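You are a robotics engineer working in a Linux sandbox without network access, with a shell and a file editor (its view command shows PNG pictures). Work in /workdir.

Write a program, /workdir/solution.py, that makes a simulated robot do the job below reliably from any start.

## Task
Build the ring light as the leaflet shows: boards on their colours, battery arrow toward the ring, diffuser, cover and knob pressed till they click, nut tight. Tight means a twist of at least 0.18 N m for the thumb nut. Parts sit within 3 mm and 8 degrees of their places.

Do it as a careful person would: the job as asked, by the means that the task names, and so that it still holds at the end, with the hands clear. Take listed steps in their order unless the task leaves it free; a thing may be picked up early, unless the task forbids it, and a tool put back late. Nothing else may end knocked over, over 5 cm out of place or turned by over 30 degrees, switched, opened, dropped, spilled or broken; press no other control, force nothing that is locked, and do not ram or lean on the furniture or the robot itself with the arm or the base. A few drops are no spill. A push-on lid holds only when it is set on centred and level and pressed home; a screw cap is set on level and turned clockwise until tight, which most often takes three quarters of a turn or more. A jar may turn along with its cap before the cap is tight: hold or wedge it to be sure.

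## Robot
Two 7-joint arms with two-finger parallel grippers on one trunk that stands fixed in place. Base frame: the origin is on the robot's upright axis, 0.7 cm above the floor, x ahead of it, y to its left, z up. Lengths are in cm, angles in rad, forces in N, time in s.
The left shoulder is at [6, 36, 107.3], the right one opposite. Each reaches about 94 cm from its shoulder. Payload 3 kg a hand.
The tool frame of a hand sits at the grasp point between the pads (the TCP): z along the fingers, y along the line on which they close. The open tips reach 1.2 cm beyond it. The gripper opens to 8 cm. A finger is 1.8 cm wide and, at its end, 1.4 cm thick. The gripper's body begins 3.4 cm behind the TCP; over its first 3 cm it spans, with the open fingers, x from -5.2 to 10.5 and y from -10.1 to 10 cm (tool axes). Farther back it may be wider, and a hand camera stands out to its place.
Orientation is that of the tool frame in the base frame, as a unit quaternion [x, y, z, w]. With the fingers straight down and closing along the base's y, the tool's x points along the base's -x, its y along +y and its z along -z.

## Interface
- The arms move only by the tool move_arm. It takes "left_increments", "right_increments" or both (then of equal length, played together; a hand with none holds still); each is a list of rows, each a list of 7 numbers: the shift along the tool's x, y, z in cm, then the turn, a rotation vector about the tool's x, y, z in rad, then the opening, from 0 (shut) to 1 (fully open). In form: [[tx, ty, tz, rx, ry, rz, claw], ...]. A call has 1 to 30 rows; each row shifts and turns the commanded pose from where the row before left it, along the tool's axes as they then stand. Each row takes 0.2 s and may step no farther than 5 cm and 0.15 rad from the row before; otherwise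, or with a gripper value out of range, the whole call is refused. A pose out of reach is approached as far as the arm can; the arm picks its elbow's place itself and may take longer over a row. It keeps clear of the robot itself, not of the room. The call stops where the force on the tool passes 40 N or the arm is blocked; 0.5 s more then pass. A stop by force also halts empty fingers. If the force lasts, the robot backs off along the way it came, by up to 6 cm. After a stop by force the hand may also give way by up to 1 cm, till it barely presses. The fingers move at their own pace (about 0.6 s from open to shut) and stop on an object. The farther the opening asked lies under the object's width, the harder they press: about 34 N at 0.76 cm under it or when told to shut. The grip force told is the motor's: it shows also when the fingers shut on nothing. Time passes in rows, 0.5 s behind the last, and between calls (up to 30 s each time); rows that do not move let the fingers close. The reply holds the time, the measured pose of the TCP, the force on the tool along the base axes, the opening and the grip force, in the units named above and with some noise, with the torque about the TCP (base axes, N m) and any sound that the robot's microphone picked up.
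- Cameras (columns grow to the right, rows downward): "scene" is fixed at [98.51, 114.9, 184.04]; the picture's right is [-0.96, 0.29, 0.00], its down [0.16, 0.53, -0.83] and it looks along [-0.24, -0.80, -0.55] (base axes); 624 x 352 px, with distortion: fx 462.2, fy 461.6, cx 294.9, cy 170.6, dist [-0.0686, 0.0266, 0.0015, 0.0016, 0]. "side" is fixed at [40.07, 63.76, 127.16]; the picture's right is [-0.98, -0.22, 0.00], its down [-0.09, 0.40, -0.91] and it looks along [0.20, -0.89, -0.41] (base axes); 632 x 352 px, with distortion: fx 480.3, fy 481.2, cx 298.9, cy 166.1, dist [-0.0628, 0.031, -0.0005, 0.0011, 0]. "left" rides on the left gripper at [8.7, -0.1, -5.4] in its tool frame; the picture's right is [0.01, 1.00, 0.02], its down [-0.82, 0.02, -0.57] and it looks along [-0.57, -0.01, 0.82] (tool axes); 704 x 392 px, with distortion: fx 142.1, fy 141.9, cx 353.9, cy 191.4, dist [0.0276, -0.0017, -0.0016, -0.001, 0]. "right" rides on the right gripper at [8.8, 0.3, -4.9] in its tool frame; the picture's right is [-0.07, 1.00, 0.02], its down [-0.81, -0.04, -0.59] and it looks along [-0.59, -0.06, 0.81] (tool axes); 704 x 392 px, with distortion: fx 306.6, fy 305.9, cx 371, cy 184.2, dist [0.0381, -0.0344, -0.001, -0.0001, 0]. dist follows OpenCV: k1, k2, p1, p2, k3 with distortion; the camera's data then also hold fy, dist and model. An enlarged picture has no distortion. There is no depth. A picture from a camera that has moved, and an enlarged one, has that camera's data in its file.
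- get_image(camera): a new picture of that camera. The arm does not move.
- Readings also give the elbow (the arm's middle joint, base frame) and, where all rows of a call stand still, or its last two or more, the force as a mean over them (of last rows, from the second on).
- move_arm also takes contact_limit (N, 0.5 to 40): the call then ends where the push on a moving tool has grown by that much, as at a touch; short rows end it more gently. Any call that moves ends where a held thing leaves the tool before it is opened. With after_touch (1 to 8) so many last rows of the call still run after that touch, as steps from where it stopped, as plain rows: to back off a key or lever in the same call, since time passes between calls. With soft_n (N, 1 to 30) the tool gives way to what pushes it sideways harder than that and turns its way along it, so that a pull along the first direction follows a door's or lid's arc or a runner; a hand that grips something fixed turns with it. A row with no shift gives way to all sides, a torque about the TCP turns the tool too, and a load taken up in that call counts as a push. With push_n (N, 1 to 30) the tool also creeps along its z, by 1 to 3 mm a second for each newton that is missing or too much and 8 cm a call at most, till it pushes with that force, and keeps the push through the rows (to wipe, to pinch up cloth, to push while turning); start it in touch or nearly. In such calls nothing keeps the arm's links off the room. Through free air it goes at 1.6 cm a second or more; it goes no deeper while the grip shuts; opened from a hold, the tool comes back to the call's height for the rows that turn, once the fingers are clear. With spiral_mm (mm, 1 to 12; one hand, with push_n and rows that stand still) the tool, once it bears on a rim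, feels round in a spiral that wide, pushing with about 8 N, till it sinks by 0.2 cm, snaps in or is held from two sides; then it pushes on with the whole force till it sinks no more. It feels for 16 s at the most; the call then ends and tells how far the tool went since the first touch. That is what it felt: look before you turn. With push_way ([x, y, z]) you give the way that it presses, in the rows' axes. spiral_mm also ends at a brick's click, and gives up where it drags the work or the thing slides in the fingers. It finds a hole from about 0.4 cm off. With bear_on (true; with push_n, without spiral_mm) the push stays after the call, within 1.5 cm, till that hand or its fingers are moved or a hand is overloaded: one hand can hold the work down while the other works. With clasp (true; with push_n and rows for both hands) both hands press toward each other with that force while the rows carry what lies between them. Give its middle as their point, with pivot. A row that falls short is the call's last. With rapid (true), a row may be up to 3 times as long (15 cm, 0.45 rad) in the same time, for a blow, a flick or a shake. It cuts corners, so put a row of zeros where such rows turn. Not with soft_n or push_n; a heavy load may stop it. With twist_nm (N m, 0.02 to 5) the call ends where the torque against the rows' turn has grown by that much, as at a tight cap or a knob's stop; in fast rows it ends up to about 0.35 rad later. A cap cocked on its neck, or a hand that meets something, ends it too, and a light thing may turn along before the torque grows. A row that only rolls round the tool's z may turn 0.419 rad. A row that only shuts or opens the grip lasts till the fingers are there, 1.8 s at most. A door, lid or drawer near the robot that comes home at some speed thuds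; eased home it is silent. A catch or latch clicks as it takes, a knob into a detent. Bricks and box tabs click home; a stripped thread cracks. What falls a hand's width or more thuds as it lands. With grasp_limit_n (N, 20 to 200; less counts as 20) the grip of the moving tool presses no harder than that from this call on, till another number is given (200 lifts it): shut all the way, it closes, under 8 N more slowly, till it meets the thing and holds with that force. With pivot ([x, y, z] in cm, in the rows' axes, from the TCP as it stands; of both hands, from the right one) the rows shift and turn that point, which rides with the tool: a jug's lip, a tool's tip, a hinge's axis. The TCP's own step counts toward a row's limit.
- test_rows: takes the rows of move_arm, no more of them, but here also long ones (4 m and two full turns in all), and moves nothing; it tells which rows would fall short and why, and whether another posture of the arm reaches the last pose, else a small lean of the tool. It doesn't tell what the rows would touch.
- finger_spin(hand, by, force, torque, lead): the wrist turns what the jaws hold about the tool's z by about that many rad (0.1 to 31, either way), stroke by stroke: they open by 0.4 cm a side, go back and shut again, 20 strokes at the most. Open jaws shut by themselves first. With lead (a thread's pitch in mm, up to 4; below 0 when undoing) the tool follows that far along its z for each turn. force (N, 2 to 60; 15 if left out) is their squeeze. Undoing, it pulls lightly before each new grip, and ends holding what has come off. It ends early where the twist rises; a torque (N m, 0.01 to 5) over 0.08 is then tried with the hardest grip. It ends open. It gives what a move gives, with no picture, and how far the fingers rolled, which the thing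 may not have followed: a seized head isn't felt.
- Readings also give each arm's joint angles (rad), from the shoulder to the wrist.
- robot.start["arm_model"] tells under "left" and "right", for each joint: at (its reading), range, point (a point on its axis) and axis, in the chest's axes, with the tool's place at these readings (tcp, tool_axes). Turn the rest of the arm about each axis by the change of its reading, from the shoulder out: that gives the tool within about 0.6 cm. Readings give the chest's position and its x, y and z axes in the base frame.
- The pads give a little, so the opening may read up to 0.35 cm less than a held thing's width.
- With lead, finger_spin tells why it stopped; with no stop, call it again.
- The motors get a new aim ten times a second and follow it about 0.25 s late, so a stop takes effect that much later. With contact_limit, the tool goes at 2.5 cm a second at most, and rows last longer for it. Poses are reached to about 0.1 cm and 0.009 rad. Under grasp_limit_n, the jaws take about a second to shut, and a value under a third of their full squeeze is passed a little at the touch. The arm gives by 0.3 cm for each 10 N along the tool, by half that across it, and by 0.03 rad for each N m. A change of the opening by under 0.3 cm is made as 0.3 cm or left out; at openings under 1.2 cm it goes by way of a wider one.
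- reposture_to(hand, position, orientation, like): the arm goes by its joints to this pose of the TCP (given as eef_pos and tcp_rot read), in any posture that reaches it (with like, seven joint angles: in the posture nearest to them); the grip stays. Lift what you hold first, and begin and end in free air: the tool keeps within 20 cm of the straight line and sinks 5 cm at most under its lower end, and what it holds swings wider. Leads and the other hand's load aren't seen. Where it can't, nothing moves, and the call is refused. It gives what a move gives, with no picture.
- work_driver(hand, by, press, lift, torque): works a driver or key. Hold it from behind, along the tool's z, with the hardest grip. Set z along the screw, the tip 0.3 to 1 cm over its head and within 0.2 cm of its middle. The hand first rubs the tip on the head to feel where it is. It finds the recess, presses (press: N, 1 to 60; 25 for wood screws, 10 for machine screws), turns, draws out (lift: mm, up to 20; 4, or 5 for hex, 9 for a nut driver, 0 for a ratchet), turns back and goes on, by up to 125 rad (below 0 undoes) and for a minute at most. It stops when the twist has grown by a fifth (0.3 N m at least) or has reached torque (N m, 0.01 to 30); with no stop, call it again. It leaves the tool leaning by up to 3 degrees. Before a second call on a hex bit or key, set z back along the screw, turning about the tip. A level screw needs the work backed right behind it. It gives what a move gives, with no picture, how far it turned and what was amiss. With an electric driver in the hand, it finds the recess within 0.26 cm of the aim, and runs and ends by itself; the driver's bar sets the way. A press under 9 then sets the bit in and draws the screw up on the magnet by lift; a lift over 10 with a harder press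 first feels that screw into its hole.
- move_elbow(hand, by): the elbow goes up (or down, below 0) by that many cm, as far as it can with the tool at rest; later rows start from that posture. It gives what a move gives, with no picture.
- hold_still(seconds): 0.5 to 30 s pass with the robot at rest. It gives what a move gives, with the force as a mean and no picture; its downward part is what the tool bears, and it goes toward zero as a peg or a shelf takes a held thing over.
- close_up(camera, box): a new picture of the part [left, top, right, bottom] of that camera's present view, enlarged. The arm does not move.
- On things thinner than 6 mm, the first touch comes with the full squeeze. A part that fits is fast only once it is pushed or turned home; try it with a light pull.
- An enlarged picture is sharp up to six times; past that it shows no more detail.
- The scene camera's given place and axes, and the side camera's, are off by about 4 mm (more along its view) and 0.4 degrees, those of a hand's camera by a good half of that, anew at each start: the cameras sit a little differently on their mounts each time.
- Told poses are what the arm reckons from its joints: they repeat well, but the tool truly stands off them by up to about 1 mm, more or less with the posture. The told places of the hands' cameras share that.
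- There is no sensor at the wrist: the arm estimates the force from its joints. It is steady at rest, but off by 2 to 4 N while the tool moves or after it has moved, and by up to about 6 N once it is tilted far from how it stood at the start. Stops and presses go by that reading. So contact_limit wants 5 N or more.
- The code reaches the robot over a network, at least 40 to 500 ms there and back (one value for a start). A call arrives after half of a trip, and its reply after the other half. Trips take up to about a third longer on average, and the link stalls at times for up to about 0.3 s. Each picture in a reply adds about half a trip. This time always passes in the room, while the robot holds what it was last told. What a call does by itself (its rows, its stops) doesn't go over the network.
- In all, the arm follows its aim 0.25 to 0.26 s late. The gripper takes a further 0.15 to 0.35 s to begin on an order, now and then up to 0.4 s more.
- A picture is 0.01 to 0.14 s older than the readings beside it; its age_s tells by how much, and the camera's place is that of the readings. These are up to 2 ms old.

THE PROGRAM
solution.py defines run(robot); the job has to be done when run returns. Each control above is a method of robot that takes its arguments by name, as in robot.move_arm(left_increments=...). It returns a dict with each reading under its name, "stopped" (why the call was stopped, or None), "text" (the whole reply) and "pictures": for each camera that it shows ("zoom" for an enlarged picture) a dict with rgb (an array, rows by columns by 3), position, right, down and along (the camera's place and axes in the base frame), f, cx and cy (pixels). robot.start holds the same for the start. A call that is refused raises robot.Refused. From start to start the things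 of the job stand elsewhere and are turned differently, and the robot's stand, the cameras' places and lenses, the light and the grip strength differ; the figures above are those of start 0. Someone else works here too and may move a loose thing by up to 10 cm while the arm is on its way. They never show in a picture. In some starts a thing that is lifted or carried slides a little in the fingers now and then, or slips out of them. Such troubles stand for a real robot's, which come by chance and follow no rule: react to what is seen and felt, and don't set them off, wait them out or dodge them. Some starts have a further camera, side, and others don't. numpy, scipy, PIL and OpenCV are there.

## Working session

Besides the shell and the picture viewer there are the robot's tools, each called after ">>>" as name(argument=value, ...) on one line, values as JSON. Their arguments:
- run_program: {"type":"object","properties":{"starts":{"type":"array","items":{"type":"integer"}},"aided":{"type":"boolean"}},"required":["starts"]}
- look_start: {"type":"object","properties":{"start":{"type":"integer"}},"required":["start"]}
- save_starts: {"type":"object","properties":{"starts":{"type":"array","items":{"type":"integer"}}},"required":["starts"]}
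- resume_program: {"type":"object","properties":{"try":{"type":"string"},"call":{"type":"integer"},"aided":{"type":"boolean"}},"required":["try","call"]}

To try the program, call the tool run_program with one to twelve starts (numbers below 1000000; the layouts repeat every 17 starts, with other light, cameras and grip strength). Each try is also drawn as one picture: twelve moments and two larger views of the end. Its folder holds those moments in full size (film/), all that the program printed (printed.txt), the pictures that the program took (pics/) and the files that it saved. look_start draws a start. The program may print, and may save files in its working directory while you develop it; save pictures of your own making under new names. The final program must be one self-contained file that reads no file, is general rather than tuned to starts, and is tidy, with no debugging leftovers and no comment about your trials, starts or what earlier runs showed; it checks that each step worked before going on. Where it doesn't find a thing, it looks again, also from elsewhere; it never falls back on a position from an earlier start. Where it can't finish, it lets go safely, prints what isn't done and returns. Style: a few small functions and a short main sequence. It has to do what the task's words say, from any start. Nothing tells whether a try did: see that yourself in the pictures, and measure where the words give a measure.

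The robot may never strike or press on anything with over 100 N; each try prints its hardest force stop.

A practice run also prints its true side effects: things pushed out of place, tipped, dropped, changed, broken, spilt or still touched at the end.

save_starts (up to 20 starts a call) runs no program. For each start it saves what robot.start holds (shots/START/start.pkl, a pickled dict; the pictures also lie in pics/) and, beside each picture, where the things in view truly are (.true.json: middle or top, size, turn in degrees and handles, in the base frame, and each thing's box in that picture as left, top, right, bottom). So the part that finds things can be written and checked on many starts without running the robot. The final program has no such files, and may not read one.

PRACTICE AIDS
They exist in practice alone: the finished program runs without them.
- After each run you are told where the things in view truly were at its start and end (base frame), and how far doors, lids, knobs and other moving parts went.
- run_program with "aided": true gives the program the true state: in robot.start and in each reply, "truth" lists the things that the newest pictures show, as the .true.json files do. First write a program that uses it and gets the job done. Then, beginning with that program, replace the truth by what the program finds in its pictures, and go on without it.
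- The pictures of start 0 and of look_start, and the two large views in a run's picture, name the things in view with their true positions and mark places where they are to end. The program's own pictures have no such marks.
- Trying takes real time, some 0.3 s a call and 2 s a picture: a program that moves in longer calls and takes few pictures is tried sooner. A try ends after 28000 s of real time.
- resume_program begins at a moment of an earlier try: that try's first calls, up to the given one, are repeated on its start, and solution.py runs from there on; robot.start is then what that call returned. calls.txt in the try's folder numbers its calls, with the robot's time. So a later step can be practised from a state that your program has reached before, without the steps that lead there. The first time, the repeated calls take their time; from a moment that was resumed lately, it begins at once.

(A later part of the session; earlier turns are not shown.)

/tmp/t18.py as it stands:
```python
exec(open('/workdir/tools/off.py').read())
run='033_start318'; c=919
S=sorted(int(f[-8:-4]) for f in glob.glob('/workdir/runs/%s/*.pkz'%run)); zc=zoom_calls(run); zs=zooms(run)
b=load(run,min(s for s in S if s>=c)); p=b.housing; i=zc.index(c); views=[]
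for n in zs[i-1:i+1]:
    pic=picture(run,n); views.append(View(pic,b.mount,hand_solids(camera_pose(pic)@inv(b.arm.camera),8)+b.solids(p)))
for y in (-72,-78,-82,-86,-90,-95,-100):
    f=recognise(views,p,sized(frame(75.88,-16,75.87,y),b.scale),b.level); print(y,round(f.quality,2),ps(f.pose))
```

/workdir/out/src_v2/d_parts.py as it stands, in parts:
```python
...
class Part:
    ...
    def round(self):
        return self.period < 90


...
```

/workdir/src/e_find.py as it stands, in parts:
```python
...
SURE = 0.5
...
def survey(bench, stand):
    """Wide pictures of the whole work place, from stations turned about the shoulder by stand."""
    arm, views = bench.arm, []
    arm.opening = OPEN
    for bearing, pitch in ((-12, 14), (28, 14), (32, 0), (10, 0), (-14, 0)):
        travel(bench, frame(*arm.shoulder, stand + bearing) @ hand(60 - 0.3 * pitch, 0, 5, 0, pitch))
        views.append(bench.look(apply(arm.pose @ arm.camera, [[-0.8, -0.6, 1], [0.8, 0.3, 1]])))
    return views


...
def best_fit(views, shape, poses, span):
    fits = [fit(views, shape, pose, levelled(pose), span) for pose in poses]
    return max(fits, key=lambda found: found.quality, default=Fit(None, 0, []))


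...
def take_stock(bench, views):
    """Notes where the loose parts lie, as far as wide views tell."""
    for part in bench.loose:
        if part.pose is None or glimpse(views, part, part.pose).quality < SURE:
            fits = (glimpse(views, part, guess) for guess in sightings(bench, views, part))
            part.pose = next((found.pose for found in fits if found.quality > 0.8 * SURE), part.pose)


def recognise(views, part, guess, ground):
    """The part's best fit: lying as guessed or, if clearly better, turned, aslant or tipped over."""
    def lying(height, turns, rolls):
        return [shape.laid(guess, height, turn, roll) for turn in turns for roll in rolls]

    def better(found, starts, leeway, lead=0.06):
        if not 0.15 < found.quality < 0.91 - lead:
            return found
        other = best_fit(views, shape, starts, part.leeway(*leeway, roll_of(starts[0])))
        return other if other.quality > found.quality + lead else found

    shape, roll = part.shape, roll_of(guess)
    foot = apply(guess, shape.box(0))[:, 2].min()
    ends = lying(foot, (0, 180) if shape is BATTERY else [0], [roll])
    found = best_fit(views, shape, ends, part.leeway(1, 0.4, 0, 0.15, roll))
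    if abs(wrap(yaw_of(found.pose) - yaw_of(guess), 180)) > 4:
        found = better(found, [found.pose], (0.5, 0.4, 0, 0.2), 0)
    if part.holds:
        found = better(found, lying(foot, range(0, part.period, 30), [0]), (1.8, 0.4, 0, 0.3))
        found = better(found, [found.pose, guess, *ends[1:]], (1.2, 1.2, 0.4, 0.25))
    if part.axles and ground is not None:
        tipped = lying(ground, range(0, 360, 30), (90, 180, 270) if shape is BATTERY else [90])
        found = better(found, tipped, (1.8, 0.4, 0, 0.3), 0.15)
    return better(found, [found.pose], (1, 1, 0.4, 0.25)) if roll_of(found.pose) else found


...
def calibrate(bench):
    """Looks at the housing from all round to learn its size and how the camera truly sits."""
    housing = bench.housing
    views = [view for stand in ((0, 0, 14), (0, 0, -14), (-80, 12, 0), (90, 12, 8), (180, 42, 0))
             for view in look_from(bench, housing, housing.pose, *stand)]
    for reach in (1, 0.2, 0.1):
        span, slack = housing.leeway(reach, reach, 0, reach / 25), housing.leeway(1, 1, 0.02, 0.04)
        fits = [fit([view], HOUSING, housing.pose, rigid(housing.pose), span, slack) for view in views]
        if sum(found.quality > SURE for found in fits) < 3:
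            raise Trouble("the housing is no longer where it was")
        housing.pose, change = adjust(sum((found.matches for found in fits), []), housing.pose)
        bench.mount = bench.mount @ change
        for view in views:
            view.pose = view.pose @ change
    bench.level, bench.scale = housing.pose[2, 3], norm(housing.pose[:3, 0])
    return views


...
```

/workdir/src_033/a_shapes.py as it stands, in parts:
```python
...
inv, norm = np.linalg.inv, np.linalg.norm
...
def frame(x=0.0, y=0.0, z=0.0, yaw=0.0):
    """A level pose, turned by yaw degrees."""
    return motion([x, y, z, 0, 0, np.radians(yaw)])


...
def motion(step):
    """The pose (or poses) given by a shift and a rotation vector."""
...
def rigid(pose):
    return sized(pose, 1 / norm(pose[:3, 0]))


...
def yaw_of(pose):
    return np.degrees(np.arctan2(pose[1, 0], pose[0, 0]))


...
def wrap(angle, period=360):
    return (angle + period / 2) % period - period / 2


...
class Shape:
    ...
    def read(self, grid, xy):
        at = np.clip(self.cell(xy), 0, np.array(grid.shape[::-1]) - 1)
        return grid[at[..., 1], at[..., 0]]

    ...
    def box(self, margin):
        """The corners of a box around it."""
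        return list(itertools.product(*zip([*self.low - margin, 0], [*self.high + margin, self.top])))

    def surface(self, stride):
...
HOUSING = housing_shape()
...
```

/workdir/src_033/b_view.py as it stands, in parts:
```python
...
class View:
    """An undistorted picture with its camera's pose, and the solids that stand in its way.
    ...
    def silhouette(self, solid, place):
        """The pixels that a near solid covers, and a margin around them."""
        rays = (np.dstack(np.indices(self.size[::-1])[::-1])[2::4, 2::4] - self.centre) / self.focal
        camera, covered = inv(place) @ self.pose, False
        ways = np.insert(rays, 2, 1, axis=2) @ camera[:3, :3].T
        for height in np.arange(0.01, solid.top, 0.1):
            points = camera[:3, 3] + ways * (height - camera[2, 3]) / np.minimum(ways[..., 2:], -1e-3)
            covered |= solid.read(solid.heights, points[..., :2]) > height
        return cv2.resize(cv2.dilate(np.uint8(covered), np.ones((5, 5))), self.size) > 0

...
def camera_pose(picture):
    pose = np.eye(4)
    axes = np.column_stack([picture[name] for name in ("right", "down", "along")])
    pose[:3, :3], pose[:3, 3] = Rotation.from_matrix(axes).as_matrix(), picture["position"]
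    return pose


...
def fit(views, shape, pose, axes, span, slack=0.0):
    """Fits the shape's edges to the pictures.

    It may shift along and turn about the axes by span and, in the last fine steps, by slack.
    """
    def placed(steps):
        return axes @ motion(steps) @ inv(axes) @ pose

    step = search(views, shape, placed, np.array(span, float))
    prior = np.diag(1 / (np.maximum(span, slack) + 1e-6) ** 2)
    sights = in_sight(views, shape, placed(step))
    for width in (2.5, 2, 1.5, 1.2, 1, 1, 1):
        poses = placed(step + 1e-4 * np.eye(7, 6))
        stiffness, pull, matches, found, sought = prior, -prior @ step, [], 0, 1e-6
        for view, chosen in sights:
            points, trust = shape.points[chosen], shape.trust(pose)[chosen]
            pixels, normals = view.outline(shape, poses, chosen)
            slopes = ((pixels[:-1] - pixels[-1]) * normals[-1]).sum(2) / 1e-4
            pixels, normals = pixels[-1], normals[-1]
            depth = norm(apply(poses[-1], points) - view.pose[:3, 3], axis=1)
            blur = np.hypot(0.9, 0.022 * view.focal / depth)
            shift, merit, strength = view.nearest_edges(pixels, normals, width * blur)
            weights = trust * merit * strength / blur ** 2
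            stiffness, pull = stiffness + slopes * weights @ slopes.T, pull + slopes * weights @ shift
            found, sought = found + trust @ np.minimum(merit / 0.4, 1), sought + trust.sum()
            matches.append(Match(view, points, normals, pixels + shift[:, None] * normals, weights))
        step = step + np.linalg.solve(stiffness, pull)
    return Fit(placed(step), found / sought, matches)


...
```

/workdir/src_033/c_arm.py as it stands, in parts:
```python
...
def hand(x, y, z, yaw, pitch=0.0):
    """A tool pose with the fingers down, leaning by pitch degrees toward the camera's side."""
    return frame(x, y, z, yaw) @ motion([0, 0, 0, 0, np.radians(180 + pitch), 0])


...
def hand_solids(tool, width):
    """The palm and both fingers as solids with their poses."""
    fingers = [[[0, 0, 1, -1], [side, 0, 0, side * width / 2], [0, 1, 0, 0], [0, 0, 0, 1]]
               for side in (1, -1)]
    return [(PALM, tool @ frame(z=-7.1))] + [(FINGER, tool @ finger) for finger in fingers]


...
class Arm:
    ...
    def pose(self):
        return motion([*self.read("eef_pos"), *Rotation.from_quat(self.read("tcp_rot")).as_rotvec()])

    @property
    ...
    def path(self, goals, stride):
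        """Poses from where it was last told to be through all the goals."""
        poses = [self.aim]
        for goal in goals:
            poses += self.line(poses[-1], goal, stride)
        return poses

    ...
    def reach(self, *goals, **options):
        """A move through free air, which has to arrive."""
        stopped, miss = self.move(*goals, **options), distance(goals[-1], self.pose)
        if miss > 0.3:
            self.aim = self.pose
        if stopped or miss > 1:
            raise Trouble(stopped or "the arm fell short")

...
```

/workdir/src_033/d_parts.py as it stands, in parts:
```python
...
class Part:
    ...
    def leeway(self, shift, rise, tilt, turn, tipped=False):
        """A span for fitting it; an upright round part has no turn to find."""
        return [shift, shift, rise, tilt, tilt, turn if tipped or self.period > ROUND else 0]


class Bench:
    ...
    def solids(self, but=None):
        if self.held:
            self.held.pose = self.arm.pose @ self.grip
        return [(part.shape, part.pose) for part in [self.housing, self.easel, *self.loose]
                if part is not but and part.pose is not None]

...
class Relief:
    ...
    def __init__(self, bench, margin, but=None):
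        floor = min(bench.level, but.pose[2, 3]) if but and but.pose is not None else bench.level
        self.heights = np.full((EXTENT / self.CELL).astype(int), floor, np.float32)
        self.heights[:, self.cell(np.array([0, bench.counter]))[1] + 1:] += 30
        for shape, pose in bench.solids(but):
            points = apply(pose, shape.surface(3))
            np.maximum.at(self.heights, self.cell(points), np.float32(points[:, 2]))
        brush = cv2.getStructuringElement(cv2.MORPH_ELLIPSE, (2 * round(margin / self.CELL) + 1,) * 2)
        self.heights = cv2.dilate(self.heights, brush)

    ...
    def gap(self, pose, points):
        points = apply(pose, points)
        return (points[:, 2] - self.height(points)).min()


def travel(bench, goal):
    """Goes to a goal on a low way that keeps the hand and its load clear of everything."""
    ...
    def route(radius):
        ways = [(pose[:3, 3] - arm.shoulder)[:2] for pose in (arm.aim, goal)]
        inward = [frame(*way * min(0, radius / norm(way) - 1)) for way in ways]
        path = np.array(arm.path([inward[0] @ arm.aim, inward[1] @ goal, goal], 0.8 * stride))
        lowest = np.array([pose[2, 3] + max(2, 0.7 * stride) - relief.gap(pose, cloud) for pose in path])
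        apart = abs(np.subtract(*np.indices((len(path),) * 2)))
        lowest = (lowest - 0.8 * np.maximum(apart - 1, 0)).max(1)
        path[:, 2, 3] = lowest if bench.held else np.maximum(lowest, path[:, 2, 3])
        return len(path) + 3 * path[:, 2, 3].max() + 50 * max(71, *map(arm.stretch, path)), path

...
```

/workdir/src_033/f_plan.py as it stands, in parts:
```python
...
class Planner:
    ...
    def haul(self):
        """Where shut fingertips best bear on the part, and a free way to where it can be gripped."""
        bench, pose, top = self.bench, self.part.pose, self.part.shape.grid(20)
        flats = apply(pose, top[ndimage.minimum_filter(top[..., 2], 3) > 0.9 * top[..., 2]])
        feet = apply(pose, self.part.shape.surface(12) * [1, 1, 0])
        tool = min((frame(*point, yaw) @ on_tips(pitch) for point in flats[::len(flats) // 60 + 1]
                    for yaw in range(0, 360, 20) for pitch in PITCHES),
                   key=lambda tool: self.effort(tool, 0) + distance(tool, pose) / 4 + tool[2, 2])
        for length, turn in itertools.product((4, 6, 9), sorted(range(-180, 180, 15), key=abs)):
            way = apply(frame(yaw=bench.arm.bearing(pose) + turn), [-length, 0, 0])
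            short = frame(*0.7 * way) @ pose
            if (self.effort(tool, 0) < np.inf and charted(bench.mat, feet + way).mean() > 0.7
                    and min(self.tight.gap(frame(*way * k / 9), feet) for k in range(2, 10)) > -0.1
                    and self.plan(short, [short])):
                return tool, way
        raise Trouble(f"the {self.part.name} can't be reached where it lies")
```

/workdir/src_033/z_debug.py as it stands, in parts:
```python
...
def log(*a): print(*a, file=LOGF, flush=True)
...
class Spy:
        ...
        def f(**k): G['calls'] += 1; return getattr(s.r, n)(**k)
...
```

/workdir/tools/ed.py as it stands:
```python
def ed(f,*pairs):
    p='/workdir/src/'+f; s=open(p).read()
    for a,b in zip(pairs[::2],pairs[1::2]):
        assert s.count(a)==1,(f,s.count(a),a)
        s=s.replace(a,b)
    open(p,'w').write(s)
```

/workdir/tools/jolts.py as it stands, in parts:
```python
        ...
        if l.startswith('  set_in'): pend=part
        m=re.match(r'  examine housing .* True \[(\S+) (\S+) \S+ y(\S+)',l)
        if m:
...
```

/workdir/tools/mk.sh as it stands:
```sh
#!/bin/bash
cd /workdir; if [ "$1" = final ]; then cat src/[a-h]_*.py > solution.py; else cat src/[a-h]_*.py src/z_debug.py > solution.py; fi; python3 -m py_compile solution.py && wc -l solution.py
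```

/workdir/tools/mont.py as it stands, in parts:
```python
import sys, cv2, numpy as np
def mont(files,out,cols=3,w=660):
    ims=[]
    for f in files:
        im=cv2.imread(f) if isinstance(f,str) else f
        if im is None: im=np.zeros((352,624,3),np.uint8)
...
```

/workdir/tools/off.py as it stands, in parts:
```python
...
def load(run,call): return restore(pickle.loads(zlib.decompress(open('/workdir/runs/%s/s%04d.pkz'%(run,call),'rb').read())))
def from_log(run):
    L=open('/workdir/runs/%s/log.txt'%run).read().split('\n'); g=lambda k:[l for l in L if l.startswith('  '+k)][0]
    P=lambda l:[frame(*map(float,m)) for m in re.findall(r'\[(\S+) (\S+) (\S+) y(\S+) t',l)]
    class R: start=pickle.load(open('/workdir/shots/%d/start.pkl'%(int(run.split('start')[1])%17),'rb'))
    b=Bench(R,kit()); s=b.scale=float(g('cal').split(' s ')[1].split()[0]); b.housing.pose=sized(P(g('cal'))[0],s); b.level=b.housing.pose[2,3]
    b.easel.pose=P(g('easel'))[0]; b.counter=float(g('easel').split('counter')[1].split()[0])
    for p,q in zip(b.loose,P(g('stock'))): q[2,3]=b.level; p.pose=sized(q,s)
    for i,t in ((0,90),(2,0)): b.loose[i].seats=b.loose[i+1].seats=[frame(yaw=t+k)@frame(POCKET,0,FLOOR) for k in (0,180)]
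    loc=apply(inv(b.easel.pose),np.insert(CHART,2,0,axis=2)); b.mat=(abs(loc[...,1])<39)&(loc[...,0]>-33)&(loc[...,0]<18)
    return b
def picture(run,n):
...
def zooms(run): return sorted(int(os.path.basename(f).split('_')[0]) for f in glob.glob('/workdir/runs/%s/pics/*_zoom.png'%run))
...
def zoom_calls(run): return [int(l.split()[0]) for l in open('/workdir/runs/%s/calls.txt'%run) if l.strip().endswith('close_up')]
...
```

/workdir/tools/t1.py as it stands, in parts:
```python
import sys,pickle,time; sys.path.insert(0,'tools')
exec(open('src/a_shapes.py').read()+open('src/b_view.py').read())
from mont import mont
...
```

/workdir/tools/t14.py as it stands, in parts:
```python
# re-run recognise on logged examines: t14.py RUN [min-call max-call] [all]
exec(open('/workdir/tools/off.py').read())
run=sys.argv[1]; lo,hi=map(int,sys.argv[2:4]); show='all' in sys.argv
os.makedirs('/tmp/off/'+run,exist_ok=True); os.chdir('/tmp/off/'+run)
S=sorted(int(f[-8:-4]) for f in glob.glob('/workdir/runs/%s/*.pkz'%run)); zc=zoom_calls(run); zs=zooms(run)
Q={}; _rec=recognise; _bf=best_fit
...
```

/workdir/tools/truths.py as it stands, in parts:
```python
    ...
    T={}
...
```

```bash
cd /workdir && PYTHONPATH=tools python3 - <<'E'
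from ed import ed
ed('e_find.py','''    if abs(wrap(yaw_of(found.pose) - yaw_of(guess), 180)) > 4:
        found = better(found, [found.pose], (0.5, 0.4, 0, 0.2), 0)
    if part.holds:
        found = better(found, lying(foot, range(0, part.period, 30), [0]), (1.8, 0.4, 0, 0.3))
        found = better(found, [found.pose, guess, *ends[1:]], (1.2, 1.2, 0.4, 0.25))
''','''    if not part.holds:
        swung = [found.pose @ frame(yaw=turn) for turn in range(-60, 61, 15)]
        return better(found, swung, (0, 0, 0, 0.2), 0.03)
    found = better(found, lying(foot, range(0, part.period, 30), [0]), (1.8, 0.4, 0, 0.3))
    found = better(found, [found.pose, guess, *ends[1:]], (1.2, 1.2, 0.4, 0.25))
''','''"""The part's best fit: lying as guessed or, if clearly better, turned, aslant or tipped over."""''','''"""The part's best fit: as guessed or, if clearly better, turned, aslant or tipped over."""''',
'''        travel(bench, frame(*arm.shoulder, stand + bearing) @ hand(60 - 0.3 * pitch, 0, 5, 0, pitch))
''','''        station = hand(60 - 0.3 * pitch, 0, 5, 0, pitch)
        travel(bench, frame(*arm.shoulder, stand + bearing) @ station)
''','''            part.pose = next((found.pose for found in fits if found.quality > 0.8 * SURE), part.pose)
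''','''            likely = (found.pose for found in fits if found.quality > 0.8 * SURE)
            part.pose = next(likely, part.pose)
''','''        fits = [fit([view], HOUSING, housing.pose, rigid(housing.pose), span, slack) for view in views]
''','''        fits = [fit([view], HOUSING, housing.pose, rigid(housing.pose), span, slack)
                for view in views]
''')
ed('a_shapes.py','''        return list(itertools.product(*zip([*self.low - margin, 0], [*self.high + margin, self.top])))
''','''        return list(itertools.product(*zip(self.low - margin, self.high + margin), (0, self.top)))
''')
ed('b_view.py','''            points = camera[:3, 3] + ways * (height - camera[2, 3]) / np.minimum(ways[..., 2:], -1e-3)
''','''            points = camera[:3, 3] + ways * (height - camera[2, 3])
''','''        for height in np.arange(0.01, solid.top, 0.1):
''','''        ways /= np.minimum(ways[..., 2:], -1e-3)
        for height in np.arange(0.01, solid.top, 0.1):
''','''            stiffness, pull = stiffness + slopes * weights @ slopes.T, pull + slopes * weights @ shift
''','''            stiffness = stiffness + slopes * weights @ slopes.T
            pull = pull + slopes * weights @ shift
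''')
ed('c_arm.py','''        return motion([*self.read("eef_pos"), *Rotation.from_quat(self.read("tcp_rot")).as_rotvec()])
''','''        turn = Rotation.from_quat(self.read("tcp_rot")).as_rotvec()
        return motion([*self.read("eef_pos"), *turn])
''')
ed('d_parts.py','''        brush = cv2.getStructuringElement(cv2.MORPH_ELLIPSE, (2 * round(margin / self.CELL) + 1,) * 2)
''','''        width = 2 * round(margin / self.CELL) + 1
        brush = cv2.getStructuringElement(cv2.MORPH_ELLIPSE, (width, width))
''','''        lowest = np.array([pose[2, 3] + max(2, 0.7 * stride) - relief.gap(pose, cloud) for pose in path])
''','''        lowest = path[:, 2, 3] + max(2, 0.7 * stride) - [relief.gap(pose, cloud) for pose in path]
''')
ed('f_plan.py','"""Where shut fingertips best bear on the part, and a free way to where it can be gripped."""','"""Where shut fingertips best bear on the part, and a free way to bring it in reach."""')
E
time python3 /tmp/t18.py; tools/mk.sh final; python3 - <<'E'
import re
s=open('/workdir/solution.py').read()
print([s[:m.start()].count('\n') for m in re.finditer(r'\n{4,}',s)])
E
```

```text
-72 0.93 [75.64 -16.06 75.87 y-71.3 t0.0]
-78 0.93 [75.64 -16.06 75.87 y-71.3 t0.0]
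-82 0.94 [75.63 -16.06 75.87 y-71.3 t0.0]
-86 0.93 [75.64 -16.06 75.87 y-71.3 t0.0]
-90 0.93 [75.64 -16.06 75.87 y-71.3 t0.0]
-95 0.93 [75.64 -16.06 75.87 y-71.3 t0.0]
-100 0.93 [75.64 -16.06 75.87 y-71.3 t0.0]
1513 solution.py
[525]
real	0m16.331s
user	0m16.347s
sys	0m0.160s
```

```bash
cd /workdir && cat > tools/t19.py <<'E'
# housing examines: margin of the swung hypotheses
exec(open('/workdir/tools/off.py').read())
G['quiet']=1
for run in sys.argv[1:]:
    S=sorted(int(f[-8:-4]) for f in glob.glob('/workdir/runs/%s/*.pkz'%run)); zc=zoom_calls(run); zs=zooms(run); o=[]
    for l in [l for l in open('/workdir/runs/%s/log.txt'%run) if l.startswith('  examine housing')][::3]:
        c=int(l.split(' call ')[1].split()[0]); b=load(run,min(s for s in S if s>=c)); p=b.housing; i=zc.index(c); views=[]
        for n in zs[i-1:i+1]:
            pic=picture(run,n); views.append(View(pic,b.mount,hand_solids(camera_pose(pic)@inv(b.arm.camera),8)+b.solids(p)))
        q0=best_fit(views,p.shape,[p.pose],p.leeway(1,.4,0,.15)); F=[best_fit(views,p.shape,[q0.pose@frame(yaw=t)],p.leeway(0,0,0,.2)) for t in (-60,-30,30,60)]
        o.append('%.2f/%+.2f'%(q0.quality,max(f.quality for f in F)-q0.quality))
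    print(run,*o,flush=True)
E
timeout 570 python3 tools/t19.py $(ls runs | grep ^033)
```

```text
033_start198 0.86/-0.40 0.82/-0.37 0.79/-0.31 0.77/-0.30 0.77/-0.30 0.95/-0.10 0.95/-0.06 0.95/-0.12 0.95/-0.13
033_start201 0.84/-0.41 0.80/-0.35 0.78/-0.32 0.76/-0.29 0.75/-0.29 0.96/-0.10 0.96/-0.05 0.95/-0.11 0.95/-0.13
033_start310 0.88/-0.42 0.83/-0.37 0.82/-0.34 0.78/-0.29 0.79/-0.28 0.97/-0.10 0.97/-0.08 0.95/-0.13 0.96/-0.13
033_start314 0.83/-0.40 0.80/-0.35 0.77/-0.32 0.75/-0.28 0.74/-0.27 0.91/-0.08 0.93/-0.07 0.91/-0.12 0.94/-0.12
033_start315 0.83/-0.40 0.81/-0.33 0.78/-0.30 0.75/-0.29 0.75/-0.27 0.96/-0.09 0.96/-0.06 0.94/-0.09 0.94/-0.11
033_start316 0.87/-0.42 0.85/-0.38 0.83/-0.36 0.78/-0.29 0.78/-0.30 0.89/-0.55 0.97/-0.06 0.96/-0.12 0.96/-0.12
033_start318 0.86/-0.40 0.82/-0.34 0.81/-0.32 0.77/-0.28 0.77/-0.27 0.94/-0.08 0.95/-0.07 0.94/-0.12 0.95/-0.12
033_start319 0.84/-0.39 0.81/-0.33 0.77/-0.31 0.73/-0.27 0.75/-0.29 0.96/-0.08 0.95/-0.05 0.94/-0.06 0.95/-0.08
033_start321 0.82/-0.39 0.79/-0.35 0.76/-0.29 0.73/-0.28 0.73/-0.28 0.94/-0.08 0.95/-0.05 0.93/-0.08 0.94/-0.10
033_start322 0.82/-0.41 0.79/-0.36 0.76/-0.33 0.74/-0.29 0.74/-0.29 0.92/-0.11 0.95/-0.08 0.92/-0.12 0.92/-0.11
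033_start326 0.85/-0.38 0.81/-0.33 0.78/-0.30 0.75/-0.28 0.75/-0.28 0.96/-0.09 0.97/-0.05 0.95/-0.06 0.95/-0.09
```

```bash
cd /workdir && python3 - <<'E'
s=open('src/b_view.py').read(); open('src/b_view.py','w').write(s.rstrip('\n')+'\n')
E
tools/mk.sh final && python3 - <<'E'
import re
s=open('/workdir/solution.py').read()
print([s[:m.start()].count('\n') for m in re.finditer(r'\n{4,}',s)], max(map(len,s.split('\n'))), re.findall(r'open\(|truth|imwrite|pickle|\bprint\(',s))
E
cp solution.py out/solution_034_final.py
```

```text
1512 solution.py
[] 100 ['print(', 'print(', 'print(']
```

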